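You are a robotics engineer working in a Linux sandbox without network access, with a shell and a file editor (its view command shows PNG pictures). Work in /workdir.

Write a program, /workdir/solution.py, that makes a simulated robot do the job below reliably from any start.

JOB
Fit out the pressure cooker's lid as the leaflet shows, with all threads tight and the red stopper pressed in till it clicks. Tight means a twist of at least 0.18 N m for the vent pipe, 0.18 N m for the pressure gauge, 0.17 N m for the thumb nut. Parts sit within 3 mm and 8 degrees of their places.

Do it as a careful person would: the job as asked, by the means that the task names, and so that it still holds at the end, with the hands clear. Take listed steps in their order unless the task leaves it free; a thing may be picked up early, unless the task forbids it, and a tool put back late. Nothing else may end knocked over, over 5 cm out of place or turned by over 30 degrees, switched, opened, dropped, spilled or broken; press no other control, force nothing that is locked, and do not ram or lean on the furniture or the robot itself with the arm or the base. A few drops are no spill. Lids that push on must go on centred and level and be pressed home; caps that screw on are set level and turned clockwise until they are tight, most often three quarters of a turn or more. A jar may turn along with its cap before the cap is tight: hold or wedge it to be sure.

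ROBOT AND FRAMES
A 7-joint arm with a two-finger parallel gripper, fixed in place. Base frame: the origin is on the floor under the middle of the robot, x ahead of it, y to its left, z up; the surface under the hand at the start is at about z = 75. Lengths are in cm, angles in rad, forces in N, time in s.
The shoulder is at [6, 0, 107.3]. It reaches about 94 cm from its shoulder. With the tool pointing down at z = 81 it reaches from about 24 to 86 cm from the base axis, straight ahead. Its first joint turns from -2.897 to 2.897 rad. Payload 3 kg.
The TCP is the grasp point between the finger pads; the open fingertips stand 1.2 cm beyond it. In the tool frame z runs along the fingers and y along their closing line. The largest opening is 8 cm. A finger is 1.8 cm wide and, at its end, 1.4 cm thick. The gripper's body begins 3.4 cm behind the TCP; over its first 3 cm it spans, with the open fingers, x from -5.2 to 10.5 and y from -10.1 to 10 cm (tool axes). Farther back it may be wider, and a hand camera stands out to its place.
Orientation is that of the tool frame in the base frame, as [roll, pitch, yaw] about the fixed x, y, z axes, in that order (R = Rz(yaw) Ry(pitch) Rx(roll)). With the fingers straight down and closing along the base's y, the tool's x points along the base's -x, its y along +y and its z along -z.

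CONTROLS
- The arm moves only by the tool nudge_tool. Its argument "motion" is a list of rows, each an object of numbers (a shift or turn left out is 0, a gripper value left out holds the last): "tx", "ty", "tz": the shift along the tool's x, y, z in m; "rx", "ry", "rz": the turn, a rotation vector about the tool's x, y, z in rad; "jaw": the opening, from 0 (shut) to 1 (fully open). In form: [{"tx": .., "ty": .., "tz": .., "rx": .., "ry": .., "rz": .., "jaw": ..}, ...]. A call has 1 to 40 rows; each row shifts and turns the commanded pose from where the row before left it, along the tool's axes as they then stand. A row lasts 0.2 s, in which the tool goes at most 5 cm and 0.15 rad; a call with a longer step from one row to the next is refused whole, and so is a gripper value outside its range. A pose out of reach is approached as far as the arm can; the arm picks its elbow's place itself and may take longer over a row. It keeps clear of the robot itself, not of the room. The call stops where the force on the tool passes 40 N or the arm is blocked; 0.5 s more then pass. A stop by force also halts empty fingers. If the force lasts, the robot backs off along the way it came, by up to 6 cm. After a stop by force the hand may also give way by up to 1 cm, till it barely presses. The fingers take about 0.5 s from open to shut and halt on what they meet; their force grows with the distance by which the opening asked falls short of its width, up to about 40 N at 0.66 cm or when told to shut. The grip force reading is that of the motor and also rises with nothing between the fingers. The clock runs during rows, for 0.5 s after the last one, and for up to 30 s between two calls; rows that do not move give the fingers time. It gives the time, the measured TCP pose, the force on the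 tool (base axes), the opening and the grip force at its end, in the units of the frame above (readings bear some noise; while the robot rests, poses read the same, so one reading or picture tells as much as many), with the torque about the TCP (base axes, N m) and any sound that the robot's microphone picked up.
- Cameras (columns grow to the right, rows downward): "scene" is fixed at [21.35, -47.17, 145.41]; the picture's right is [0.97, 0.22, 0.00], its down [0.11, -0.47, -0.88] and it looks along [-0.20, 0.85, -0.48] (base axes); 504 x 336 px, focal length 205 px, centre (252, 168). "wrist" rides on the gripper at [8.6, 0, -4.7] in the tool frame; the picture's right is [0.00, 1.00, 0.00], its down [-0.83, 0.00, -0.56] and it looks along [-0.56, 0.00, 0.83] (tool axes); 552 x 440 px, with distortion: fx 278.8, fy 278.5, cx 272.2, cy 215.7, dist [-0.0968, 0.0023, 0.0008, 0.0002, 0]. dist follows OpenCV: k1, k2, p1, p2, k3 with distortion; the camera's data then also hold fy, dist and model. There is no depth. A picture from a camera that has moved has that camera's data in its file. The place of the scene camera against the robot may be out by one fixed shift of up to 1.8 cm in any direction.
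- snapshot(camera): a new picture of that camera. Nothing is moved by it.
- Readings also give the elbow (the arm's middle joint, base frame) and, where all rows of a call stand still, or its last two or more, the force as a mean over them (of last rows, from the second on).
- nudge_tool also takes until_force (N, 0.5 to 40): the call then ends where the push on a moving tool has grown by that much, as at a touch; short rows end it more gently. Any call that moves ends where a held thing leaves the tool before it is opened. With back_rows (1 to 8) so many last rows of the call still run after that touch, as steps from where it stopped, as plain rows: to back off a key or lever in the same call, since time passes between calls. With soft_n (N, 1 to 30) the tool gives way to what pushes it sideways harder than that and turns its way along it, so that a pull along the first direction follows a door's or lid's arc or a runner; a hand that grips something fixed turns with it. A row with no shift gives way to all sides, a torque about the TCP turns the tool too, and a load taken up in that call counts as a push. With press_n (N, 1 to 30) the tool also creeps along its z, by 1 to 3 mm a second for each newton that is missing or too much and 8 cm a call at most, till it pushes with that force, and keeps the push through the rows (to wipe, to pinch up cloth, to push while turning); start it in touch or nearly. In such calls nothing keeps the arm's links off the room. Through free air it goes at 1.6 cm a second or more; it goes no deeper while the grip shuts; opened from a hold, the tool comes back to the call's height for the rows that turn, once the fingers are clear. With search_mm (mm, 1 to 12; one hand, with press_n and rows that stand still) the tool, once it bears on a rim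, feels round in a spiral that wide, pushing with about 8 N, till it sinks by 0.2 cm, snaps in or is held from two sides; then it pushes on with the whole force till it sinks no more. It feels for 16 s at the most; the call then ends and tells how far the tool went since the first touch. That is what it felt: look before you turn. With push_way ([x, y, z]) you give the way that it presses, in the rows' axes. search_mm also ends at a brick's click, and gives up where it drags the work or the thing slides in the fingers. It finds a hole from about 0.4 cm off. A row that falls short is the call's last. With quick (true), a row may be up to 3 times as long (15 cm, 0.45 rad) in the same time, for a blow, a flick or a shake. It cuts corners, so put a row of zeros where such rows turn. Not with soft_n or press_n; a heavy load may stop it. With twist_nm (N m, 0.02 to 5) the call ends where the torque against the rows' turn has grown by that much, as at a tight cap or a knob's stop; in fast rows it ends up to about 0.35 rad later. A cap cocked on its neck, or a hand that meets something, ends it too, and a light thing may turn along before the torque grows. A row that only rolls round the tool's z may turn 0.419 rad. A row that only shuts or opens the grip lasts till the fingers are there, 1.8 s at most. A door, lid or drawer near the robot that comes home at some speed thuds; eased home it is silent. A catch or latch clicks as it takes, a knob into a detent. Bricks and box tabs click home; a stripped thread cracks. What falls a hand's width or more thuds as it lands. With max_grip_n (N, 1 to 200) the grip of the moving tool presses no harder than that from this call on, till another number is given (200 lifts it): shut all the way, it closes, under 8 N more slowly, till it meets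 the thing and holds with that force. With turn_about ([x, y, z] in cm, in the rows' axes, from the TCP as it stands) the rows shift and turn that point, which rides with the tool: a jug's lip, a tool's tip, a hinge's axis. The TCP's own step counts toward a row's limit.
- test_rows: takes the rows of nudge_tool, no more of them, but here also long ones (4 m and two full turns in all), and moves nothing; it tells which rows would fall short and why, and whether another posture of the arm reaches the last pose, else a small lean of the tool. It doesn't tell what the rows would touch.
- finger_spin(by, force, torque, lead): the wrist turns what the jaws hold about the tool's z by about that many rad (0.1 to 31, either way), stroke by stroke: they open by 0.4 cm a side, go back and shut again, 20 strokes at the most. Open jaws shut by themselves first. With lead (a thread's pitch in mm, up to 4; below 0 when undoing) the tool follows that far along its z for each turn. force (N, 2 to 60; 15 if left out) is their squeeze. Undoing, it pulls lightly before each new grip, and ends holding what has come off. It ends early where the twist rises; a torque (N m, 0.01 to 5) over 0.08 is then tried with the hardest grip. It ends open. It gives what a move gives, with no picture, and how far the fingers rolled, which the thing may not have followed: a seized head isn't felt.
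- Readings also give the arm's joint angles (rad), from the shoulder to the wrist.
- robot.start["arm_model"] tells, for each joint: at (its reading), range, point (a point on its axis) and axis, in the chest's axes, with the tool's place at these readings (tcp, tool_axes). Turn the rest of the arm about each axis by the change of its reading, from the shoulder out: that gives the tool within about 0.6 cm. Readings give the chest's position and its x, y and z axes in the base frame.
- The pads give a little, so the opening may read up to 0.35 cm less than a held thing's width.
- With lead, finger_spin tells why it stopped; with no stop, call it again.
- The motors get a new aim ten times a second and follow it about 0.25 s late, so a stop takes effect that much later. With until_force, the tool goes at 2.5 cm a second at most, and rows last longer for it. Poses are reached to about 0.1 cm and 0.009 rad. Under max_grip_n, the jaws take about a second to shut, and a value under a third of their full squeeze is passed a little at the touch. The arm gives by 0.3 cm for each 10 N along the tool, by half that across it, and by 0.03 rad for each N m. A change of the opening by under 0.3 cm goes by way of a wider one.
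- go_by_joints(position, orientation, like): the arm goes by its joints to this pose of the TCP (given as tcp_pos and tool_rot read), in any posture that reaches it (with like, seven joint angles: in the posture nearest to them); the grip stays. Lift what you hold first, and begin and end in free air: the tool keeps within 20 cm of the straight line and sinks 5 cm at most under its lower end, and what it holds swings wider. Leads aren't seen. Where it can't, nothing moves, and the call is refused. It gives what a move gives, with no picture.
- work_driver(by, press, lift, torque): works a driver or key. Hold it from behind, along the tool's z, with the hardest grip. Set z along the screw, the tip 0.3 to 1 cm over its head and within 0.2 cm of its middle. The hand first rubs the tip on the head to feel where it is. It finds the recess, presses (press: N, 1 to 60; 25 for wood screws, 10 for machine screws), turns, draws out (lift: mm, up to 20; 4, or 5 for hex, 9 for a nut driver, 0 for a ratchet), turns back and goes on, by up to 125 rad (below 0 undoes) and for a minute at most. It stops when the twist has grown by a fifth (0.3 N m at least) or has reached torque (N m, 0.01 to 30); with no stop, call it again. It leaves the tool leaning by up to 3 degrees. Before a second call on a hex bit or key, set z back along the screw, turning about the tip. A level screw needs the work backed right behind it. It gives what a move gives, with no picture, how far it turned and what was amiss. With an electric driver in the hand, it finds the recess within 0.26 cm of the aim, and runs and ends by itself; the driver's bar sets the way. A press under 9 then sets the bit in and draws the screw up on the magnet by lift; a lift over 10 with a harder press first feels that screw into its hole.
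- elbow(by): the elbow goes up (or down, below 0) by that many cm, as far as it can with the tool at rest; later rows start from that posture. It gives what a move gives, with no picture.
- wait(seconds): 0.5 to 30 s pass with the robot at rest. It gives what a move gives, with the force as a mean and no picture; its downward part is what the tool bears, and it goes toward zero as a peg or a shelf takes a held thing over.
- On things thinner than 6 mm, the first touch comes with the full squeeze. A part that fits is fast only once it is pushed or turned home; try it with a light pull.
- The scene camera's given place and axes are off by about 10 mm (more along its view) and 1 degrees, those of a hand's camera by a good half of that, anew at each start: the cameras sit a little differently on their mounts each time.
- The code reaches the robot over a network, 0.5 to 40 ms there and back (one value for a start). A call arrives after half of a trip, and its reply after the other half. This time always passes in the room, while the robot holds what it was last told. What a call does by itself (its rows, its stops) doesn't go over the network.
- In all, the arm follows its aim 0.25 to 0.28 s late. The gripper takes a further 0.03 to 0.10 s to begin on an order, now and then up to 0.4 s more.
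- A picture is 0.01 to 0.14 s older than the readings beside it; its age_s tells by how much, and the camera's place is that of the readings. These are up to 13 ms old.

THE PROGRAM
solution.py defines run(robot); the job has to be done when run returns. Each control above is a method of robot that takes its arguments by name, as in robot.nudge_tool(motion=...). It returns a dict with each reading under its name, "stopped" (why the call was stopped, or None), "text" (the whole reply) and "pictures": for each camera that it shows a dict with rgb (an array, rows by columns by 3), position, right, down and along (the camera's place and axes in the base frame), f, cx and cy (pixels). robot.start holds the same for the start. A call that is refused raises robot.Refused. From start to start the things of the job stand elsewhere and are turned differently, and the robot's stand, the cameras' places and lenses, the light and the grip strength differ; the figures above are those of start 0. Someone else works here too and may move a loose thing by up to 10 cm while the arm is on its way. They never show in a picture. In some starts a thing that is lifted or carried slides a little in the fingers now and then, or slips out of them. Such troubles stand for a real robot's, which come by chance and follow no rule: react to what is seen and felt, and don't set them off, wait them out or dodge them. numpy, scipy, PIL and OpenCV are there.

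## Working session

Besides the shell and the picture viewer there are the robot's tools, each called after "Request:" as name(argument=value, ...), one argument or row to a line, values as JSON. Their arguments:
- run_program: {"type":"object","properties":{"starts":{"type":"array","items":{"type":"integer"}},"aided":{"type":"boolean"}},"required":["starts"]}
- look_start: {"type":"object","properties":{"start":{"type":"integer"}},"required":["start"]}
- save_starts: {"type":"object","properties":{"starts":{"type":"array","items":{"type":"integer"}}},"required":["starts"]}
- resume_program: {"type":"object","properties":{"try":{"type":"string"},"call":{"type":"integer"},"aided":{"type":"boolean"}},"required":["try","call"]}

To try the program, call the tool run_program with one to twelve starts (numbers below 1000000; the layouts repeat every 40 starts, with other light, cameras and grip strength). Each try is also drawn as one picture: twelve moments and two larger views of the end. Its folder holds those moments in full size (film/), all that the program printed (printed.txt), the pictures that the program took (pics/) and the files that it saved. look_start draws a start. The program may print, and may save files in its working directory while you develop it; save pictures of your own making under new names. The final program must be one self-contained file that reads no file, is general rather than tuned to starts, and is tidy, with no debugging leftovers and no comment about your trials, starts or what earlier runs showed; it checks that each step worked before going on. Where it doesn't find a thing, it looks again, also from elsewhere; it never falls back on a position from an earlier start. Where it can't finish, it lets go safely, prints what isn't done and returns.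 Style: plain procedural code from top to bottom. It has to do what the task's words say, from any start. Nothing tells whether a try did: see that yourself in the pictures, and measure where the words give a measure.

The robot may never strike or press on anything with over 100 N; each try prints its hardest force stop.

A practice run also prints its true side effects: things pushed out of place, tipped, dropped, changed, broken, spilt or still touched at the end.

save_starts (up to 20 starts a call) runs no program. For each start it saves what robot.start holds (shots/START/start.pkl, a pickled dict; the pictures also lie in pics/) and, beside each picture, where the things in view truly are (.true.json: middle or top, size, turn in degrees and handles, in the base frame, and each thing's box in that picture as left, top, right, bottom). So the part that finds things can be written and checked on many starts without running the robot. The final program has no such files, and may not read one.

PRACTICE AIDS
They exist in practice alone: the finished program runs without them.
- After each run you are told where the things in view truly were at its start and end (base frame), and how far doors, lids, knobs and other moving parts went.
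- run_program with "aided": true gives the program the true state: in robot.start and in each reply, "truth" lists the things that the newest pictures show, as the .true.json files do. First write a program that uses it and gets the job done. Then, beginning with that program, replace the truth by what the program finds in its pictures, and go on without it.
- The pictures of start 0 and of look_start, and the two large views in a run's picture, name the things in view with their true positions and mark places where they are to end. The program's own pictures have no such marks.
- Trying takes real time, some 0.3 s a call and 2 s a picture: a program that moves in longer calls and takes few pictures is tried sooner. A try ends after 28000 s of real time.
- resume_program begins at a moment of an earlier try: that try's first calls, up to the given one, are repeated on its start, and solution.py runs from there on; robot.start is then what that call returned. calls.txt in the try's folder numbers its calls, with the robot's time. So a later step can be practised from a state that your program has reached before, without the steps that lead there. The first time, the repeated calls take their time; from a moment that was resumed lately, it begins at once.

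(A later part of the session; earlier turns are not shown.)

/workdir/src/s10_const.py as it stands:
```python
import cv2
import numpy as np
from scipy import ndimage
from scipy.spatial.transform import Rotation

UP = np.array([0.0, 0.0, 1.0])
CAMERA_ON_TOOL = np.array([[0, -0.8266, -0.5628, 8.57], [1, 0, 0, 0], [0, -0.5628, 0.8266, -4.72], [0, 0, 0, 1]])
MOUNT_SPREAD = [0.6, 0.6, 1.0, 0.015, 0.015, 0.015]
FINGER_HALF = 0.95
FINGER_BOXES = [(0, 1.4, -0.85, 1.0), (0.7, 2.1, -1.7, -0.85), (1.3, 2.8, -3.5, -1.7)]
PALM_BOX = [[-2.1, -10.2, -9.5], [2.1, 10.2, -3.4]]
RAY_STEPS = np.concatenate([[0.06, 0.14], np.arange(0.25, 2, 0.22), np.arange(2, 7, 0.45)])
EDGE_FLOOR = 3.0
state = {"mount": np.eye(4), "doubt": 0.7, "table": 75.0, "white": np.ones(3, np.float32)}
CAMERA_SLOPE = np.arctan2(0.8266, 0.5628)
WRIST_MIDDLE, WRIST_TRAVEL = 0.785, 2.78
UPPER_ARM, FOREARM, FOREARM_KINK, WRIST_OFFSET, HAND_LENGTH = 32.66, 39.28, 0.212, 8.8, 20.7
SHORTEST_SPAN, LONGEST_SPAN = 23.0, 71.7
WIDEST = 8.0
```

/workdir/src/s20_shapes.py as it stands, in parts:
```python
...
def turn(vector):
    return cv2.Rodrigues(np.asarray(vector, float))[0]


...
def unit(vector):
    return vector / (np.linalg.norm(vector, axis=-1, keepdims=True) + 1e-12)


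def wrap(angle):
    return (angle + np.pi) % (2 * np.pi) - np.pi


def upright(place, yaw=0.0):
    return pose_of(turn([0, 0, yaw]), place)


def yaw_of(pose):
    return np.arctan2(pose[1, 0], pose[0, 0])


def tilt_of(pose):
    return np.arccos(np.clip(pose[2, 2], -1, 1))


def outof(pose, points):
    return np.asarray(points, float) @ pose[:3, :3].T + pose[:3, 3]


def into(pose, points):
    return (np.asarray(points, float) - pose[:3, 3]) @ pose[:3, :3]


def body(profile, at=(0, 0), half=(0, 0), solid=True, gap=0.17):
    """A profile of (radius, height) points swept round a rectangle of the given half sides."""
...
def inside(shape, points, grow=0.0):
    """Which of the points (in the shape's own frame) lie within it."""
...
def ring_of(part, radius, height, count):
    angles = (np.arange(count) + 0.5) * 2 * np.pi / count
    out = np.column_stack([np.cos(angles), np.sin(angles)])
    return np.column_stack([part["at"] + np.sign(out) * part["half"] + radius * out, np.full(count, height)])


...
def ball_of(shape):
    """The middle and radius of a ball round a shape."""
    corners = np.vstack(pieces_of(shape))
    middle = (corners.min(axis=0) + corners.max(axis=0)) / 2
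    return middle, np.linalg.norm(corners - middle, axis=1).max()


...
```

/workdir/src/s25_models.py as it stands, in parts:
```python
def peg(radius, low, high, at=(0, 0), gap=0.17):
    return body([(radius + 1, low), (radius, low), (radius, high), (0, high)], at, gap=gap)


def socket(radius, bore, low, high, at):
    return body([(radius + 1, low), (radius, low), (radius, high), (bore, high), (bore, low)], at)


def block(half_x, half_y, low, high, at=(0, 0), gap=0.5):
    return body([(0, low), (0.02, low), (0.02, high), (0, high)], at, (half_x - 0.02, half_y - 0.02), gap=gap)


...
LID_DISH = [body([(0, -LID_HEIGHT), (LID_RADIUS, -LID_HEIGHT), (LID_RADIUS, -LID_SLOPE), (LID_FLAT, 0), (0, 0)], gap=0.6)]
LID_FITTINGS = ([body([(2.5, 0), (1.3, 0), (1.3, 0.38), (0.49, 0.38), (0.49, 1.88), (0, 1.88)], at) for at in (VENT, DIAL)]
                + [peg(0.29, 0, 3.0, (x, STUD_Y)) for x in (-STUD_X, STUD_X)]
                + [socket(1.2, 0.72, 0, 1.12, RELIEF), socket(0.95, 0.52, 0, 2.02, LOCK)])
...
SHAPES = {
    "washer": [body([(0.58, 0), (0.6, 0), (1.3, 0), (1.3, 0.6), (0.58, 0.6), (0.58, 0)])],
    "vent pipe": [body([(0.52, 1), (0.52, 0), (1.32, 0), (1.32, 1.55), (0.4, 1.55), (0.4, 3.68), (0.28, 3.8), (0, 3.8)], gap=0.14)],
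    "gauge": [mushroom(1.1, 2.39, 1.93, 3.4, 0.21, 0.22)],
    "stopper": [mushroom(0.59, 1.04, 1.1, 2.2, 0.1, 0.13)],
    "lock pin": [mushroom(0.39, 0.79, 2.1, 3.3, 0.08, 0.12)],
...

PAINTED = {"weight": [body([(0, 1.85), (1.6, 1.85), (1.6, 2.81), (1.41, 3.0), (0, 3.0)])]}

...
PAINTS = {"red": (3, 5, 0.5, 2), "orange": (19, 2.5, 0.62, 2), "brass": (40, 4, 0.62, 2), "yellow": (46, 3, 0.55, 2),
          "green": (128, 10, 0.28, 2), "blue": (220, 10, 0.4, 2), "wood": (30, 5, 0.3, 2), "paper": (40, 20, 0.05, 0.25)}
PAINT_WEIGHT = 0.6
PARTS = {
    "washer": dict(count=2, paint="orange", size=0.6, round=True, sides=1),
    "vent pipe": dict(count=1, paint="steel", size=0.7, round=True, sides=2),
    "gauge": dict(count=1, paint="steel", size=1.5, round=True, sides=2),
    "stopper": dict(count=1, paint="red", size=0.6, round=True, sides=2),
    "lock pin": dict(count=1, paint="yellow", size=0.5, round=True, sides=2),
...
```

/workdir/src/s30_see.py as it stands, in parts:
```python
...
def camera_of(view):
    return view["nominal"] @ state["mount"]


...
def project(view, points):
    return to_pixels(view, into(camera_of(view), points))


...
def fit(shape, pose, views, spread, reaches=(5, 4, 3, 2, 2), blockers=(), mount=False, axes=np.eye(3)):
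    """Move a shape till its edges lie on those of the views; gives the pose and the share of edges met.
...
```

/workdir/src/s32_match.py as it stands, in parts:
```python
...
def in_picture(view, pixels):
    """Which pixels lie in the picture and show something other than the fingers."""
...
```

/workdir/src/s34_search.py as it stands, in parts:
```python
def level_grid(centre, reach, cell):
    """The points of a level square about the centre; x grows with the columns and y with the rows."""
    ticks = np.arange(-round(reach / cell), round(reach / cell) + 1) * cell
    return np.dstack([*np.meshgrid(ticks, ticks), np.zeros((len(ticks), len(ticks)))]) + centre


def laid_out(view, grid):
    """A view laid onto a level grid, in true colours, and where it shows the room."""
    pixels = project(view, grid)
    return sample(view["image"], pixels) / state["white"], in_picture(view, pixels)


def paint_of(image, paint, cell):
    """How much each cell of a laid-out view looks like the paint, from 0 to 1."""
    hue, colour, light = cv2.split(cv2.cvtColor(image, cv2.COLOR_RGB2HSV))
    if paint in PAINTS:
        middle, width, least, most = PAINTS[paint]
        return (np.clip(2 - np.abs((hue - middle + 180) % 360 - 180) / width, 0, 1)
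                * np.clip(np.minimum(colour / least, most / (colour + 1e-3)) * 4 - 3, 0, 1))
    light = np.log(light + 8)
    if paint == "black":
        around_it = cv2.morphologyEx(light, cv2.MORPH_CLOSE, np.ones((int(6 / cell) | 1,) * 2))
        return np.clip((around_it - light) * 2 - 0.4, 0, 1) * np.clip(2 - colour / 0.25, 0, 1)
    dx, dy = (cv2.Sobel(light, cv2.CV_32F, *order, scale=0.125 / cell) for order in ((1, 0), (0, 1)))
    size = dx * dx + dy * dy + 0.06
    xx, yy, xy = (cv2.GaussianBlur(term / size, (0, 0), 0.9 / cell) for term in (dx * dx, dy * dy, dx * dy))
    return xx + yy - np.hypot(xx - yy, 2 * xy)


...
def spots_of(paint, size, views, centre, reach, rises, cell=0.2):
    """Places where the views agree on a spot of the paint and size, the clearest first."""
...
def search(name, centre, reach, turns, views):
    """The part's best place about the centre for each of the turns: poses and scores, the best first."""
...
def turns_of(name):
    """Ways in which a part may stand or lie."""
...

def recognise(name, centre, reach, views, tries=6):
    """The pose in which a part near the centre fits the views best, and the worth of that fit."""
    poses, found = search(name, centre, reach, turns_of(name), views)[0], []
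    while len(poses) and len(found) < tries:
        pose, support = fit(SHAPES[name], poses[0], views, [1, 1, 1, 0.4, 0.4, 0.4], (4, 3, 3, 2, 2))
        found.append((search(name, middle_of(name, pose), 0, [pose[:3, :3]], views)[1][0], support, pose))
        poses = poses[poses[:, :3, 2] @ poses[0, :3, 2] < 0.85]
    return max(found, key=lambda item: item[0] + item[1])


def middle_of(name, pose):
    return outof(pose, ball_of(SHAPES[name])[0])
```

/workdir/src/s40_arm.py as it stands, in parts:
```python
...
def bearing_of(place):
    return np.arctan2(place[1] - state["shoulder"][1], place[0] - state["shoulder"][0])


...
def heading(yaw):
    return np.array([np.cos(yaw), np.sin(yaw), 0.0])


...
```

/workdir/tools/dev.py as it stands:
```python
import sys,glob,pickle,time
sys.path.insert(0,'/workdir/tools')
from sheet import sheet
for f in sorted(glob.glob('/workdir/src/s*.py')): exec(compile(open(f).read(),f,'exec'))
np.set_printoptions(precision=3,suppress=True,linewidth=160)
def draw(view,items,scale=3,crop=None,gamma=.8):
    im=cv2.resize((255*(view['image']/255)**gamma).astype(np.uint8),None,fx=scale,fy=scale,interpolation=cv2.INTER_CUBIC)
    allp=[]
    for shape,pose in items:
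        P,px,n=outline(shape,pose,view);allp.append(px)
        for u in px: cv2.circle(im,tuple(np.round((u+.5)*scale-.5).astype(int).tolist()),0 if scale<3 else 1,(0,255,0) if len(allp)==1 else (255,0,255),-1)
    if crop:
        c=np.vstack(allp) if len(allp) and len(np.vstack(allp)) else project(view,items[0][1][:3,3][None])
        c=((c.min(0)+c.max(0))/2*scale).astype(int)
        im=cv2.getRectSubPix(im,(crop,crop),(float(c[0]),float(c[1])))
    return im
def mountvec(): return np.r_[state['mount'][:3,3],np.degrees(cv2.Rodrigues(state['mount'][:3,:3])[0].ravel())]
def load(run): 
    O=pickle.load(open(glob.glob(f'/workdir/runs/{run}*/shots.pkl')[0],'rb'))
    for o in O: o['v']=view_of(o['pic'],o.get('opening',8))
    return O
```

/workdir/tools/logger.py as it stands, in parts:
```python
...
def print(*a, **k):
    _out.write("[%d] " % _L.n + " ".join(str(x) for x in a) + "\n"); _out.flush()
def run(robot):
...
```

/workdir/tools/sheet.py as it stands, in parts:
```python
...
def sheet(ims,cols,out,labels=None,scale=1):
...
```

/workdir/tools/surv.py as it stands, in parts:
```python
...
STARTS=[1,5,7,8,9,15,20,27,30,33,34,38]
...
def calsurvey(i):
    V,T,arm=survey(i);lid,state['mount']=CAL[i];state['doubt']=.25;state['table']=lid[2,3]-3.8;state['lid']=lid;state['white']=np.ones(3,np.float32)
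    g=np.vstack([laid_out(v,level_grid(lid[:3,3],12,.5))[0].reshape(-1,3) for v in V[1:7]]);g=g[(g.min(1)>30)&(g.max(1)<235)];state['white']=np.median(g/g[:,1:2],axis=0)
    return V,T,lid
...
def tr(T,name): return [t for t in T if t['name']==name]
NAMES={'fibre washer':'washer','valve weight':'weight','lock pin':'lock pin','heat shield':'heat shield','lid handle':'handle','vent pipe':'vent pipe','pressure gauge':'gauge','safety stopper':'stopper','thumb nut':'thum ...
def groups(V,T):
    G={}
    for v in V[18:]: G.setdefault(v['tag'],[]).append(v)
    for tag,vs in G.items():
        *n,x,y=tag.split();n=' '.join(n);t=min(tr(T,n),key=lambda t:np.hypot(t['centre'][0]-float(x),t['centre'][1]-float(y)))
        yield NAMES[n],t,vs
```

View /workdir/v/a.png

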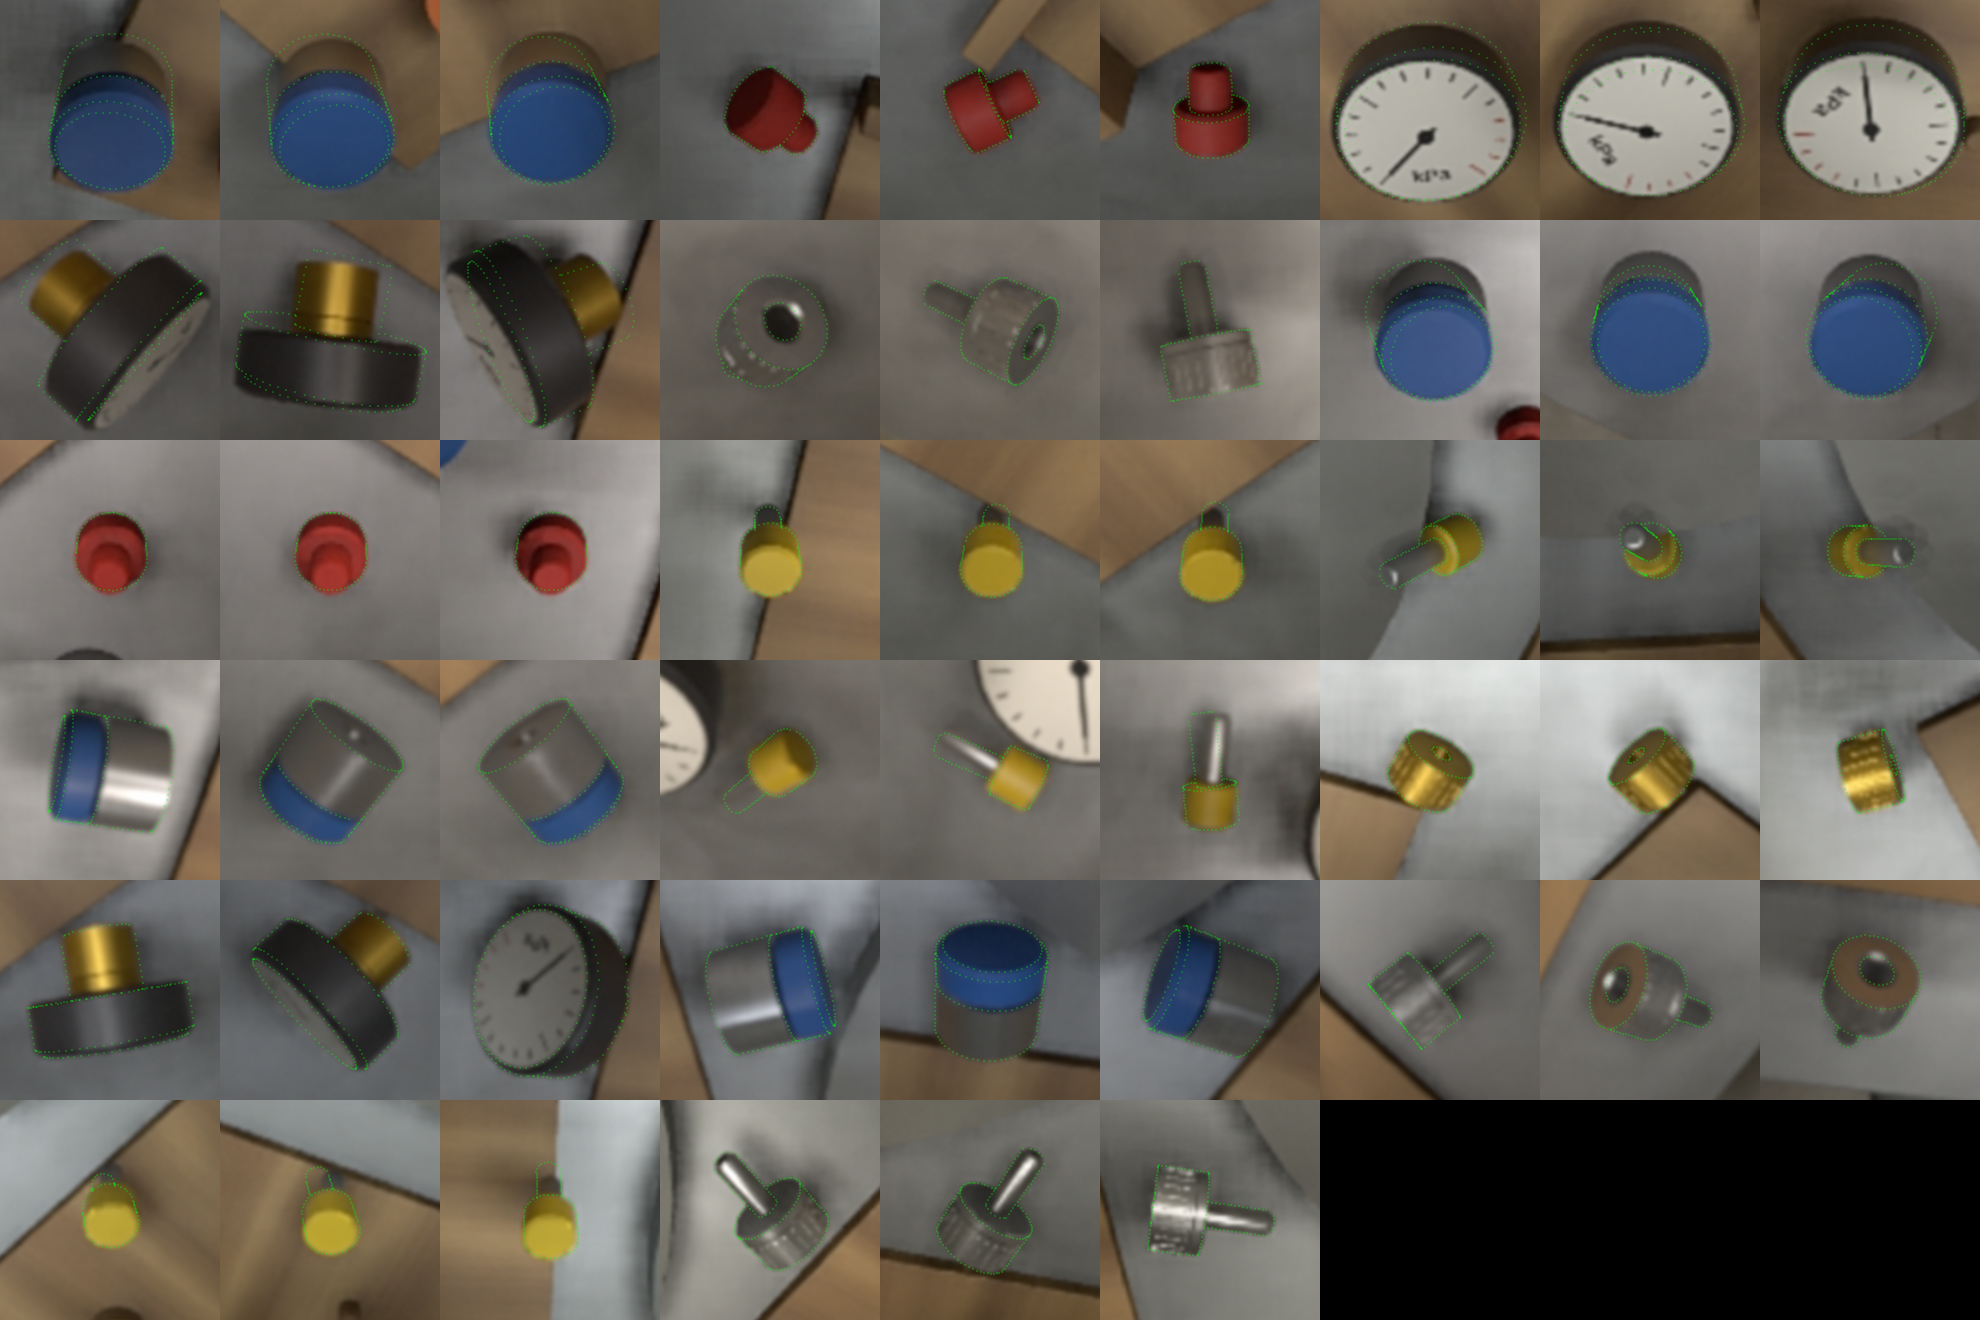

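```bash
cd /workdir; cat > /tmp/a.py <<'EOF'
exec(open('/workdir/tools/surv.py').read())
def best(mk,vals,pose,views,sp=[1,1,1,1e-3,1e-3,1e-3]):
    r=[]
    for v in vals:
        p,s=fit(mk(v),pose,views,sp,(6,5,4,3,2,2));r.append((s,v,p))
    return max(r,key=lambda a:a[0])
ims=[]
for i in (5,33):
    V,T,lid=calsurvey(i)
    for n in ('valve board','handle board'):
        t=tr(T,n)[0];B=upright([*t['centre'][:2],75],np.radians(t['yaw']))
        B,s=fit([block(10,15,0,.8)],B,V[7:],[1,1,1e-3,1e-3,1e-3,.1])
        near=lambda c:sorted([v for v in V[1:] if in_picture(v,project(v,c[None]))[0]>.9],key=lambda v:np.linalg.norm(camera_of(v)[:3,3]-c))[:9]
        s,v,p=best(lambda w:[block(10,w,0.8,3)],[.4,.5,.6,.75],B@upright([0,14.5,0]),near(outof(B,[0,14.5,3])),[1e-3,1,1,1e-3,1e-3,1e-3]);print(n,'rail',round(s,2),v,into(B,p[:3,3]))
        for x,y,rs,h in ([(4.5,-3.6,[.3,.35,.4,.45],1.2),(4.5,4.5,[.9,1,1.1,1.2],1.1),(-.2,10.2,[.7,.8,.9,1],1.5),(-4.6,-11,[.4,.5],2.)] if n[0]=='v' else [(-4,-10.8,[.2,.25,.3,.35],1.)]):
            vs=near(outof(B,[x,y,1.5]));R=[]
            for hh in np.arange(.5,2.6,.3):
                R.append((*best(lambda r:[body([(r+1,0),(r,0),(r,hh),(0,hh)])],rs,B@upright([x,y,.8]),vs,[1,1,1e-3,1e-3,1e-3,1e-3]),hh))
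            s,r,p,hh=max(R,key=lambda a:a[0]);print('  ',round(s,2),'r',r,'h',hh.round(1),into(B,p[:3,3]))
            if i==5: ims+=[draw(v,[([body([(r+1,0),(r,0),(r,hh),(0,hh)])],p)],3,200) for v in vs[:4]]
        if n[0]=='h' and i==5:
            sh=tr(T,'heat shield')[0];print(into(B,sh['centre']))
            c=outof(B,[0,-3,1]);low=sorted([v for v in V[1:] if in_picture(v,project(v,c[None]))[0]>.9],key=lambda v:unit(camera_of(v)[:3,3]-c)[2])[:4]
            ims+=[cv2.resize(cv2.getRectSubPix(v['rgb'],(140,140),tuple(project(v,c[None])[0].tolist())),(200,200)) for v in low]
        if n[0]=='v': print([into(B,w['centre']) for w in tr(T,'fibre washer')])
sheet(ims,8,'/workdir/v/a.png')
EOF
export OMP_NUM_THREADS=1 OPENBLAS_NUM_THREADS=1; time python /tmp/a.py
```

```text
valve board rail 0.59 0.4 [-0.073 14.572 -0.091]
   0.64 r 0.45 h 0.8 [ 4.433 -3.522  0.8  ]
   0.58 r 1.1 h 0.8 [4.417 4.443 0.8  ]
   0.62 r 0.9 h 1.4 [-0.079  9.94   0.8  ]
   0.38 r 0.5 h 1.4 [ -4.511 -11.051   0.8  ]
[array([ -4.503, -10.958,   2.021]), array([  4.477, -11.024,   2.01 ])]
handle board rail 0.67 0.4 [-0.069 14.569 -0.046]
   0.67 r 0.25 h 0.5 [ -3.971 -10.555   0.8  ]
[ 0.032 -3.045  2.203]
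valve board rail 0.62 0.4 [-0.067 14.567  0.016]
   0.63 r 0.45 h 0.8 [ 4.519 -3.492  0.8  ]
   0.56 r 1.1 h 0.8 [4.503 4.446 0.8  ]
   0.57 r 0.9 h 1.4 [-0.017  9.976  0.8  ]
   0.37 r 0.5 h 1.4 [ -4.476 -11.031   0.8  ]
[array([ -4.43 , -11.023,   2.012]), array([  4.55 , -10.955,   2.001])]
handle board rail 0.57 0.4 [-0.144 14.644 -0.096]
   0.67 r 0.25 h 0.8 [ -3.977 -10.511   0.8  ]
real	0m18.892s
user	0m18.456s
sys	0m0.269s
```

View /workdir/v/a.png

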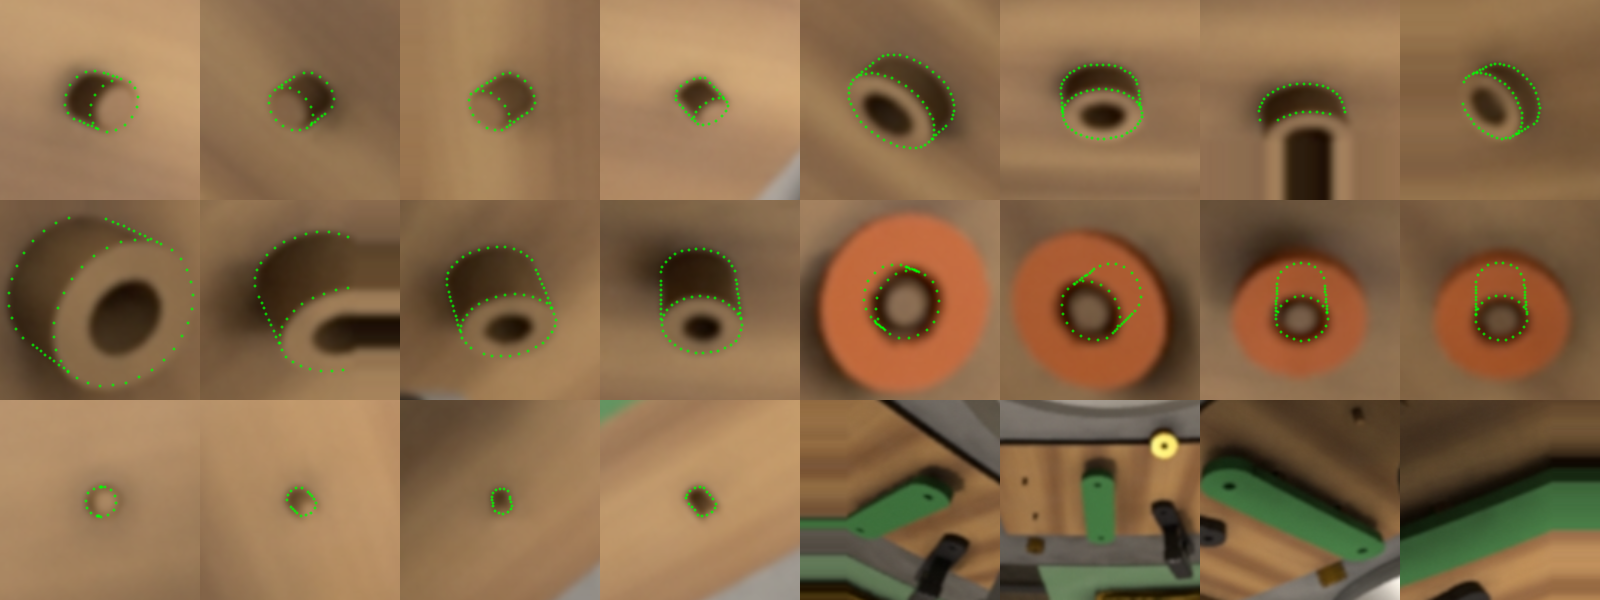

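```bash
cd /workdir; python - <<'EOF'
s=open('/workdir/src/s25_models.py').read()
s=s.replace('''PAINTED = {"weight": [body([(0, 1.85), (1.6, 1.85), (1.6, 2.81), (1.41, 3.0), (0, 3.0)])]}''','''PAINTED = {"weight": [peg(1.6, 1.85, 3.0)], "lock pin": [peg(0.79, 2.1, 3.3)]}

# A board's frame lies on the table under its middle, with y toward its rail; the leaflet's at its foot.
BOARD = [block(10, 15, 0, 0.8), block(10, 0.4, 0.8, 3.0, (0, 14.6))]
VALVE_PEGS = [peg(0.45, 0.8, 1.6, (4.5, -3.5)), socket(1.1, 0.65, 0.8, 1.6, (4.5, 4.5)), socket(0.9, 0.45, 0.8, 2.2, (0, 10))]
SHAPES.update({
    "lid": LID_DISH + LID_FITTINGS,
    "valve board": BOARD + VALVE_PEGS + [peg(radius, 0.8, top, (x, -11)) for x in (-4.5, 4.5)
                                         for radius, top in ((0.9, 1.7), (0.3, 2.2))],
    "handle board": BOARD + [peg(0.25, 0.8, 1.6, (x, -10.5)) for x in (-4, 4)] + [block(7, 1.2, 0.8, 1.8, (0, -3))],
    "leaflet": [block(21.5, 2.5, 0, 9, (0, 2)), block(21.5, 2.3, 0, 18, (0, 6.7)), block(21.5, 5.5, 0, 27, (0, 14.4))],
})''')
s=s.replace('''"gauge": dict(count=1, paint="steel", size=1.5''','''"gauge": dict(count=1, paint="black", size=1.2''')
open('/workdir/src/s25_models.py','w').write(s)

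s=open('/workdir/src/s34_search.py').read()
a=s.index('def recognise')
s=s[:a]+'''def middle_of(name, pose):
    return outof(pose, ball_of(SHAPES[name])[0])


def afloat(name, pose):
    """How far a part in this pose would hang over, or sink into, whatever it should rest on."""
    skin = outof(pose, skin_of(name)[::5])
    gaps = skin[:, 2] - ground_at(state["floor"], skin)
    return max(gaps.min(), -np.percentile(gaps, 4), 0)


def recognise(name, centre, reach, views, tries=5):
    """The pose in which a part near the centre fits the views best, and the worth of that fit (0 to 1)."""
    poses, scores = search(name, centre, reach, turns_of(name), views)
    scores = scores - [0.3 * max(afloat(name, pose) - 0.4, 0) - 0.05 * (pose[2, 2] > 0.99) for pose in poses]
    poses, found = poses[np.argsort(-scores)], []
    while len(poses) and len(found) < tries:
        pose = poses[0]
        poses = poses[poses[:, :3, 2] @ pose[:3, 2] < 0.9]
        for angle in (0.17, 0.08):
            turns = [pose[:3, :3] @ turn(angle * heading(yaw)) for yaw in np.arange(6) * np.pi / 3]
            pose = search(name, middle_of(name, pose), 0.3, [pose[:3, :3]] + turns, views)[0][0]
        pose, support = fit(SHAPES[name], pose, views, [1, 1, 1, 0.4, 0.4, 0.4], (4, 3, 3, 2, 2))
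        score = search(name, middle_of(name, pose), 0, [pose[:3, :3]], views)[1][0]
        best = 1 + PAINT_WEIGHT if PARTS[name]["paint"] in PAINTS else 1
        found.append((pose, (support + score) / (1 + best) - 0.4 * max(afloat(name, pose) - 0.2, 0)))
    return max(found, key=lambda item: item[1])
'''
open('/workdir/src/s34_search.py','w').write(s)
EOF
cat > src/s36_world.py <<'EOF'


# ---------------------------------------------------------------- what stands on the table

@functools.cache
def skin_of(name):
    """Points all over the outside of a shape."""
    points = []
    for part in SHAPES[name]:
        if part["outer"] is None:
            continue
        rim = part["profile"][1:] if part["profile"][0, 0] > part["profile"][1, 0] else part["profile"]
        reach = part["half"] + rim[:, 0].max()
        xs, ys = (np.linspace(-side, side, int(2 * side / SKIN_GAP) + 2) for side in reach)
        flat = np.stack(np.meshgrid(xs, ys), axis=-1).reshape(-1, 2)
        radii = np.hypot(*np.maximum(np.abs(flat) - part["half"], 0).T)
        for (inner, low), (outer, high) in zip(rim[:-1], rim[1:]):
            if abs(outer - inner) > 0.01:
                share = (radii - inner) / (outer - inner)
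                keep = (share >= 0) & (share <= 1)
                points.append(np.column_stack([flat[keep] + part["at"], low + share[keep] * (high - low)]))
            if abs(high - low) > 0.01:
                points += [ring_of(part, inner + t * (outer - inner), low + t * (high - low), int(max(inner, outer) * 7 / SKIN_GAP) + 4)
                           for t in np.linspace(0, 1, int(abs(high - low) / SKIN_GAP) + 2)]
    return np.vstack(points)


def cells_of(points):
    cells = np.rint((points[..., :2] - state["shoulder"][:2]) / MAP_CELL).astype(int) + MAP_HALF
    return np.clip(cells[..., 1], 0, 2 * MAP_HALF), np.clip(cells[..., 0], 0, 2 * MAP_HALF)


def ground_at(heights, points):
    return heights[cells_of(points)]


def heights_of(things, under=None):
    """A map of the height of the table with these things on it."""
    heights = np.full((2 * MAP_HALF + 1,) * 2, state["table"], np.float32)
    for thing in things:
        skin = outof(thing["pose"], skin_of(thing["name"]))
        np.maximum.at(heights, cells_of(skin), skin[:, 2].astype(np.float32))
    heights = cv2.morphologyEx(heights, cv2.MORPH_CLOSE, np.ones((2, 2)), anchor=(0, 0)) if False else heights
    return heights if under is None else np.maximum(heights, under)


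def widened(heights, margin):
    size = 2 * round(margin / MAP_CELL) + 1
    return cv2.dilate(heights, cv2.getStructuringElement(cv2.MORPH_ELLIPSE, (size, size)))


def map_floor():
    """Map all that parts can rest on: the table, the boards, and the lid with what is fitted to it."""
    for part in state["parts"]:
        if part["seat"] is not None:
            part["pose"] = state["lid"] @ part["seat"]
    fitted = [part for part in state["parts"] if part["seat"] is not None]
    state["floor"] = heights_of([{"name": "lid", "pose": state["lid"]}] + state["stands"] + fitted)


def others(part):
    return [other for other in state["parts"] if other is not part and other["pose"] is not None]


def spot_slab(layer, grid, half, yaws):
    """The pose of the rectangle that best covers a patch of the layer, and how well it does."""
    cell = grid[0, 1, 0] - grid[0, 0, 0]
    local, found = level_grid(np.zeros(3), max(half) + 8, cell), []
    for yaw in yaws:
        within = np.all(np.abs(local @ turn([0, 0, yaw]))[..., :2] < half, axis=-1).astype(np.float32)
        contrast = within - cv2.GaussianBlur(within, (0, 0), 2.5 / cell)
        _, score, _, (column, row) = cv2.minMaxLoc(cv2.filter2D(layer, -1, contrast / np.sum(contrast * within)))
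        found.append((upright(grid[row, column], yaw), score))
    return max(found, key=lambda item: item[1])


def find_stands(views):
    """The two boards and the leaflet, as far as the views show them."""
    lid, level = state["lid"][:3, 3], [1, 1, 1e-3, 1e-3, 1e-3, 0.1]
    grid = level_grid([*lid[:2], state["table"] + 0.4], 64, 0.4)
    laid = [laid_out(view, grid) for view in views]
    wood, paper = (sum(paint_of(image, paint, 0.4) * free for image, free in laid) / (sum(free for _, free in laid) + 0.3)
                   for paint in ("wood", "paper"))
    boards, stands = [], []
    for _ in range(2):
        pose, score = spot_slab(wood, grid, (10, 15.5), np.arange(0, np.pi, 0.05))
        pose[2, 3] = state["table"]
        wood[np.all(np.abs(into(pose, grid))[..., :2] < (12, 18), axis=-1)] = 0
        if score > 0.4:
            fits = [fit(BOARD, pose @ upright(np.zeros(3), flip), views, level, (8, 6, 4, 3, 2)) for flip in (0, np.pi)]
            boards.append(max(fits, key=lambda item: item[1])[0])
    boards.sort(key=lambda pose: -fit(VALVE_PEGS, pose, views, [0.01] * 6, (2,))[1])
    stands += [{"name": name, "pose": pose} for name, pose in zip(("valve board", "handle board"), boards)]
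    behind = (grid - lid) @ heading(bearing_of(lid)) > 5
    pose, score = spot_slab(paper * behind, grid, (21, 4), bearing_of(lid) - np.pi / 2 + np.arange(-0.9, 0.9, 0.05))
    if score > 0.15:
        stands.append({"name": "leaflet", "pose": pose @ upright([0, -4, -0.4])})
    return stands


def best_views(views, place, count):
    """The views that show a place largest."""
    shown = [view for view in views if in_picture(view, project(view, place + CROSS)).min() > 0.9]
    return sorted(shown, key=lambda view: np.linalg.norm(camera_of(view)[:3, 3] - place)
                  / unit(camera_of(view)[:3, 3] - place)[2])[:count]


def find_part(part, views, centre, reach):
    """The likeliest pose of a part within reach of the centre, and its worth."""
    name, facts = part["name"], PARTS[part["name"]]
    centre = np.array([*centre[:2], state["table"] + 1.6])
    rises = np.arange(-1, 5.5, 0.7)
    places, _ = spots_of(facts["paint"], facts["size"], views, centre, reach, rises)
    ground = ground_at(state["floor"], places)
    free = (places[:, 2] > ground - 0.3) & (ground < state["table"] + 8) & (places[:, 2] < ground + 4.5)
    free &= np.abs(np.hypot(*(places - state["shoulder"])[:, :2].T) - 58) < 36
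    for other in others(part):
        free &= ~inside(SHAPES[other["name"]], into(other["pose"], places), 0.7)
    best = None, 0.0
    for place in places[free][:facts["tries"]]:
        shown = best_views(views, place, 4)
        if len(shown) > 1:
            pose, worth = recognise(name, place, 1.6 if facts["round"] else 4, shown)
            middle = middle_of(name, pose)
            taken = any(inside(SHAPES[other["name"]], into(other["pose"], middle + 0.3 * CROSS), 0.1).any() for other in others(part))
            if worth > best[1] and not taken:
                best = pose, worth
        if best[1] > SURE:
            break
    return best
EOF
python - <<'EOF'
s=open('/workdir/src/s36_world.py').read()
s=s.replace('''    heights = cv2.morphologyEx(heights, cv2.MORPH_CLOSE, np.ones((2, 2)), anchor=(0, 0)) if False else heights
''','')
open('/workdir/src/s36_world.py','w').write(s)
s=open('/workdir/src/s10_const.py').read()
s=s.replace('import cv2\n','import functools\n\nimport cv2\n').replace('from scipy import ndimage\n','')
s+='''SKIN_GAP, MAP_CELL, MAP_HALF = 0.1, 0.15, 700
CROSS = np.array([[0, 0, 0], [1.5, 0, 0], [-1.5, 0, 0], [0, 1.5, 0], [0, -1.5, 0]])
SURE = 0.55
'''
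open('/workdir/src/s10_const.py','w').write(s)
s=open('/workdir/src/s25_models.py').read()
s=s.replace('count=2, paint','tries=4, paint').replace('count=1, paint="steel"','tries=8, paint="steel"').replace('count=1, paint="black", size=1.2','tries=6, paint="black", size=1.2').replace('count=1, paint','tries=3, paint')
open('/workdir/src/s25_models.py','w').write(s)
EOF
cat > /tmp/b.py <<'EOF'
exec(open('/workdir/tools/surv.py').read())
INV={v:k for k,v in NAMES.items()};W={}
for i in STARTS[int(sys.argv[1])::2]:
    V,T,lid=calsurvey(i);t0=time.time();s=''
    state['stands']=find_stands(V[7:18])
    for st in state['stands']:
        t=tr(T,st['name'] if 'board' in st['name'] else 'cooker lid leaflet')[0];P=upright(t['centre'],np.radians(t['yaw']))
        e=into(P,st['pose'][:3,3])[:2]+([0,9.65] if st['name']=='leaflet' else 0);s+=f" {st['name'][:3]} {np.linalg.norm(e):.1f}/{np.degrees(wrap(yaw_of(st['pose'])-yaw_of(P))):.0f}"
    state['parts']=[dict(name=n,pose=None,seat=None) for n in ('heat shield','handle','weight','stopper','washer','washer','gauge','lock pin','thumb nut','thumb nut','vent pipe')]
    map_floor();t1=time.time()
    for p in state['parts']:
        p['pose'],w=find_part(p,V[1:18],lid[:3,3],62);n=p['name']
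        if p['pose'] is None: s+=f' |{n[:5]} NONE!!';continue
        t=min(tr(T,INV[n]),key=lambda t:np.linalg.norm(middle_of(n,p['pose'])-t['centre']));e=np.linalg.norm(middle_of(n,p['pose'])-t['centre']);dt=np.degrees(tilt_of(p['pose']))-t['tilt']
        s+=f" |{n[:5]} {w:.2f}"+(f' {e:.1f}/{dt:.0f}!!' if e>.35 or abs(dt)>8 else '')
    print(i,s,round(t1-t0),round(time.time()-t1),flush=True)
    W[i]=dict(stands=state['stands'],parts=state['parts'])
pickle.dump(W,open(f'/workdir/v/world{sys.argv[1]}.pkl','wb'))
EOF
export OMP_NUM_THREADS=1 OPENBLAS_NUM_THREADS=1; python /tmp/b.py 0 > /tmp/o0 2>&1 & python /tmp/b.py 1 > /tmp/o1 2>&1; wait; cat /tmp/o0 /tmp/o1
```

```text
1  val 0.0/-0 han 0.0/0 lea 0.2/0 |heat  0.71 |handl 0.68 |weigh 0.61 |stopp 0.60 |washe 0.77 |washe 0.75 |gauge 0.20 84.8/103!! |lock  0.64 |thumb 0.73 |thumb 0.74 |vent  0.50 1 66
7  val 0.1/0 han 0.1/-0 lea 0.2/1 |heat  0.69 |handl 0.67 |weigh 0.65 |stopp 0.74 |washe 0.77 |washe 0.76 |gauge 0.63 |lock  0.68 |thumb 0.71 |thumb 0.62 |vent  0.59 1 51
9  val 0.0/-0 han 0.0/-0 lea 0.4/-0 |heat  0.69 |handl 0.69 |weigh 0.60 |stopp 0.70 |washe 0.78 |washe 0.75 |gauge 0.22 47.2/53!! |lock  0.60 |thumb 0.62 |thumb 0.66 |vent  0.43 1 64
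20  val 0.0/0 han 0.1/0 lea 0.4/-0 |heat  0.35 24.0/78!! |handl 0.70 |weigh 0.65 |stopp 0.69 |washe 0.70 |washe 0.71 |gauge 0.71 |lock  0.58 |thumb 0.61 |thumb 0.61 |vent  0.51 1 63
30  val 0.0/0 han 0.1/-0 lea 0.2/-0 |heat  0.72 |handl 0.60 |weigh 0.58 |stopp 0.69 |washe 0.77 |washe 0.78 |gauge 0.39 87.7/42!! |lock  0.66 |thumb 0.73 |thumb 0.30 18.1/59!! |vent  0.70 1 58
34  val 0.0/-0 han 0.1/-0 lea 0.1/0 |heat  0.69 |handl 0.66 |weigh 0.71 |stopp 0.75 |washe 0.79 |washe 0.77 |gauge 0.18 47.4/83!! |lock  0.52 |thumb 0.60 |thumb 0.72 |vent  0.66 1 62
5  val 0.0/0 han 0.1/-0 lea 0.3/1 |heat  0.65 |handl 0.66 |weigh 0.55 |stopp 0.79 |washe 0.75 |washe 0.74 |gauge 0.67 |lock  0.54 |thumb 0.62 |thumb 0.61 |vent  0.49 1 61
8  val 0.1/0 han 0.1/-0 lea 0.2/1 |heat  0.69 |handl 0.69 |weigh 0.69 |stopp 0.75 |washe 0.78 |washe 0.78 |gauge 0.71 |lock  0.68 |thumb 0.69 |thumb 0.50 |vent  0.59 1 55
15  val 0.1/0 han 0.0/-0 lea 0.2/1 |heat  0.66 |handl 0.69 |weigh 0.54 |stopp 0.79 0.1/8!! |washe 0.76 |washe 0.76 |gauge 0.53 |lock  0.55 |thumb 0.68 |thumb 0.68 |vent  0.56 1 65
27  val 0.0/-0 han 0.0/0 lea 0.1/1 |heat  0.64 |handl 0.62 |weigh 0.66 |stopp 0.67 |washe 0.68 |washe NONE!! |gauge 0.67 |lock  0.56 |thumb 0.70 |thumb 0.24 37.3/47!! |vent  0.53 1 57
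33  val 0.1/-0 han 0.1/0 lea 0.3/1 |heat  0.70 |handl 0.67 |weigh 0.72 |stopp 0.73 |washe 0.79 |washe 0.76 |gauge 0.72 |lock  0.59 |thumb 0.68 |thumb 0.59 |vent  0.65 1 44
38  val 0.1/0 han 0.1/-0 lea 0.3/0 |heat  0.70 |handl 0.71 |weigh 0.68 |stopp 0.83 |washe 0.79 |washe 0.78 |gauge 0.25 22.9/76!! |lock  0.71 |thumb 0.71 |thumb 0.72 |vent  0.33 80.8/-35!! 1 68
```

```bash
cd /workdir; python - <<'EOF'
s=open('/workdir/src/s34_search.py').read()
s=s.replace('''    if paint == "black":
        around_it = cv2.morphologyEx(light, cv2.MORPH_CLOSE, np.ones((int(6 / cell) | 1,) * 2))
        return np.clip((around_it - light) * 2 - 0.4, 0, 1) * np.clip(2 - colour / 0.25, 0, 1)
''','''    if paint in ("black", "dial"):
        window = np.ones((int(6 / cell) | 1,) * 2)
        contrast = cv2.morphologyEx(light, cv2.MORPH_BLACKHAT, window)
        if paint == "dial":
            contrast = np.maximum(contrast, cv2.morphologyEx(light, cv2.MORPH_TOPHAT, window))
        return np.clip(contrast * 2 - 0.4, 0, 1) * np.clip(2 - colour / 0.25, 0, 1)
''')
open('/workdir/src/s34_search.py','w').write(s)
s=open('/workdir/src/s25_models.py').read()
s=s.replace('paint="black", size=1.2','paint="dial", size=1.4')
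open('/workdir/src/s25_models.py','w').write(s)
EOF
cat >> tools/surv.py <<'EOF'
INV={v:k for k,v in NAMES.items()}
def world(i):
    V,T,lid=calsurvey(i);W={}
    for k in (0,1): W.update(pickle.load(open(f'/workdir/v/world{k}.pkl','rb')))
    state.update(W[i]);map_floor();return V,T,lid
EOF
cat > /tmp/a.py <<'EOF'
exec(open('/workdir/tools/surv.py').read())
for i,n in [(1,'gauge'),(9,'gauge'),(30,'gauge'),(34,'gauge'),(38,'gauge'),(7,'gauge'),(5,'gauge'),(20,'heat shield'),(30,'thumb nut'),(27,'washer'),(27,'thumb nut'),(38,'vent pipe')]:
    V,T,lid=world(i);f=PARTS[n]
    P,sc=spots_of(f['paint'],f['size'],V[1:18],np.array([*lid[:2,3],76.6]),62,np.arange(-1,5.5,.7))
    g=ground_at(state['floor'],P);free=(P[:,2]>g-.3)&(g<83)&(P[:,2]<g+4.5)&(np.abs(np.hypot(P[:,0]-6,P[:,1])-58)<36)
    for t in tr(T,INV[n]):
        d=np.linalg.norm((P-t['centre'])[:,:2],axis=1);k=d.argmin()
        print(i,n,'rank',free[:k].sum(),free[k],(P[k]-t['centre']).round(1),round(sc[k],2),'views',len(best_views(V[1:18],np.array(t['centre']),4)),'top',[(P[j].round(0).tolist(),round(float(sc[j]),2)) for j in np.flatnonzero(free)[:3]])
V,T,lid=world(5)
import cProfile,pstats
n,t,vs=list(groups(V,T))[0]
cProfile.run("recognise(n,np.array(t['centre']),1.6,vs)",'/tmp/prof');pstats.Stats('/tmp/prof').sort_stats('cumtime').print_stats(14)
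EOF
export OMP_NUM_THREADS=1 OPENBLAS_NUM_THREADS=1; python /tmp/a.py | cut -c1-220 | grep -v '^$'
```

```text
1 gauge rank 0 True [-0.  -0.2  1.6] 0.72 views 4 top [([16.0, 64.0, 79.0], 0.72), ([33.0, 34.0, 80.0], 0.6), ([70.0, 24.0, 76.0], 0.59)]
9 gauge rank 0 True [ 0.1 -0.3  1.6] 0.71 views 4 top [([26.0, 70.0, 79.0], 0.71), ([79.0, 21.0, 77.0], 0.65), ([44.0, 34.0, 79.0], 0.57)]
30 gauge rank 0 True [ 0.2 -0.1  0.9] 0.7 views 4 top [([21.0, 54.0, 78.0], 0.7), ([53.0, 6.0, 76.0], 0.61), ([37.0, 31.0, 80.0], 0.61)]
34 gauge rank 0 True [ 0.1 -0.2  1.6] 0.71 views 4 top [([34.0, 59.0, 79.0], 0.71), ([39.0, 22.0, 76.0], 0.61), ([53.0, 23.0, 79.0], 0.6)]
38 gauge rank 0 True [-0.1 -0.2  1.6] 0.69 views 4 top [([27.0, 69.0, 79.0], 0.69), ([83.0, 19.0, 78.0], 0.63), ([46.0, 31.0, 79.0], 0.62)]
7 gauge rank 4 True [-0.4 -0.3  1.6] 0.58 views 4 top [([75.0, 17.0, 77.0], 0.63), ([67.0, 19.0, 76.0], 0.59), ([40.0, 30.0, 79.0], 0.59)]
5 gauge rank 1 True [-0.4  0.   1. ] 0.64 views 4 top [([82.0, 17.0, 78.0], 0.67), ([43.0, 77.0, 78.0], 0.64), ([75.0, 20.0, 76.0], 0.57)]
20 heat shield rank 0 False [ 0.2  0.2 -0.9] 0.52 views 4 top [([94.0, 5.0, 76.0], 0.3), ([95.0, 5.0, 76.0], 0.3), ([88.0, -4.0, 76.0], 0.28)]
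30 thumb nut rank 8 True [ 0.   0.  -0.1] 0.47 views 4 top [([75.0, 27.0, 77.0], 0.72), ([19.0, 75.0, 78.0], 0.57), ([85.0, -7.0, 76.0], 0.55)]
30 thumb nut rank 0 True [0.2 0.1 0.5] 0.72 views 4 top [([75.0, 27.0, 77.0], 0.72), ([19.0, 75.0, 78.0], 0.57), ([85.0, -7.0, 76.0], 0.55)]
27 washer rank 0 True [ 0.1 -0.1  0. ] 0.68 views 4 top [([13.0, 47.0, 77.0], 0.68), ([8.0, 46.0, 77.0], 0.17)]
27 washer rank 0 False [-0.1  0.3 -0.7] 0.7 views 4 top [([13.0, 47.0, 77.0], 0.68), ([8.0, 46.0, 77.0], 0.17)]
27 thumb nut rank 5 True [ 0.2  0.2 -0.1] 0.52 views 4 top [([26.0, 51.0, 78.0], 0.65), ([68.0, 16.0, 77.0], 0.65), ([89.0, -18.0, 76.0], 0.56)]
27 thumb nut rank 1 True [-0.1 -0.1  0.5] 0.65 views 4 top [([26.0, 51.0, 78.0], 0.65), ([68.0, 16.0, 77.0], 0.65), ([89.0, -18.0, 76.0], 0.56)]
38 vent pipe rank 0 True [-0.7  1.3 -0.7] 0.54 views 4 top [([29.0, 47.0, 76.0], 0.54), ([71.0, 35.0, 76.0], 0.54), ([16.0, 57.0, 77.0], 0.54)]
Tue Dec 22 13:29:02 2026    /tmp/prof
         340772 function calls in 1.836 seconds
   Ordered by: cumulative time
   List reduced from 229 to 14 due to restriction <14>
   ncalls  tottime  percall  cumtime  percall filename:lineno(function)
        1    0.000    0.000    1.836    1.836 {built-in method builtins.exec}
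        1    0.000    0.000    1.836    1.836 <string>:1(<module>)
        1    0.001    0.001    1.836    1.836 /workdir/src/s34_search.py:137(recognise)
       16    0.022    0.001    1.652    0.103 /workdir/src/s34_search.py:89(search)
      501    0.989    0.002    0.989    0.002 {matchTemplate}
      501    0.022    0.000    0.345    0.001 /workdir/src/s34_search.py:64(stencil)
      576    0.133    0.000    0.314    0.001 /workdir/src/s20_shapes.py:123(edges_of)
     6513    0.046    0.000    0.183    0.000 /workdir/src/s34_search.py:35(seen_at_height)
        5    0.003    0.001    0.165    0.033 /workdir/src/s30_see.py:125(fit)
       75    0.003    0.000    0.158    0.002 /workdir/src/s30_see.py:111(edge_equations)
      576    0.077    0.000    0.088    0.000 /workdir/src/s20_shapes.py:87(inside)
     6513    0.083    0.000    0.083    0.000 {warpAffine}
       75    0.002    0.000    0.080    0.001 /workdir/src/s30_see.py:74(outline)
     5496    0.076    0.000    0.076    0.000 {method 'reduce' of 'numpy.ufunc' objects}
```

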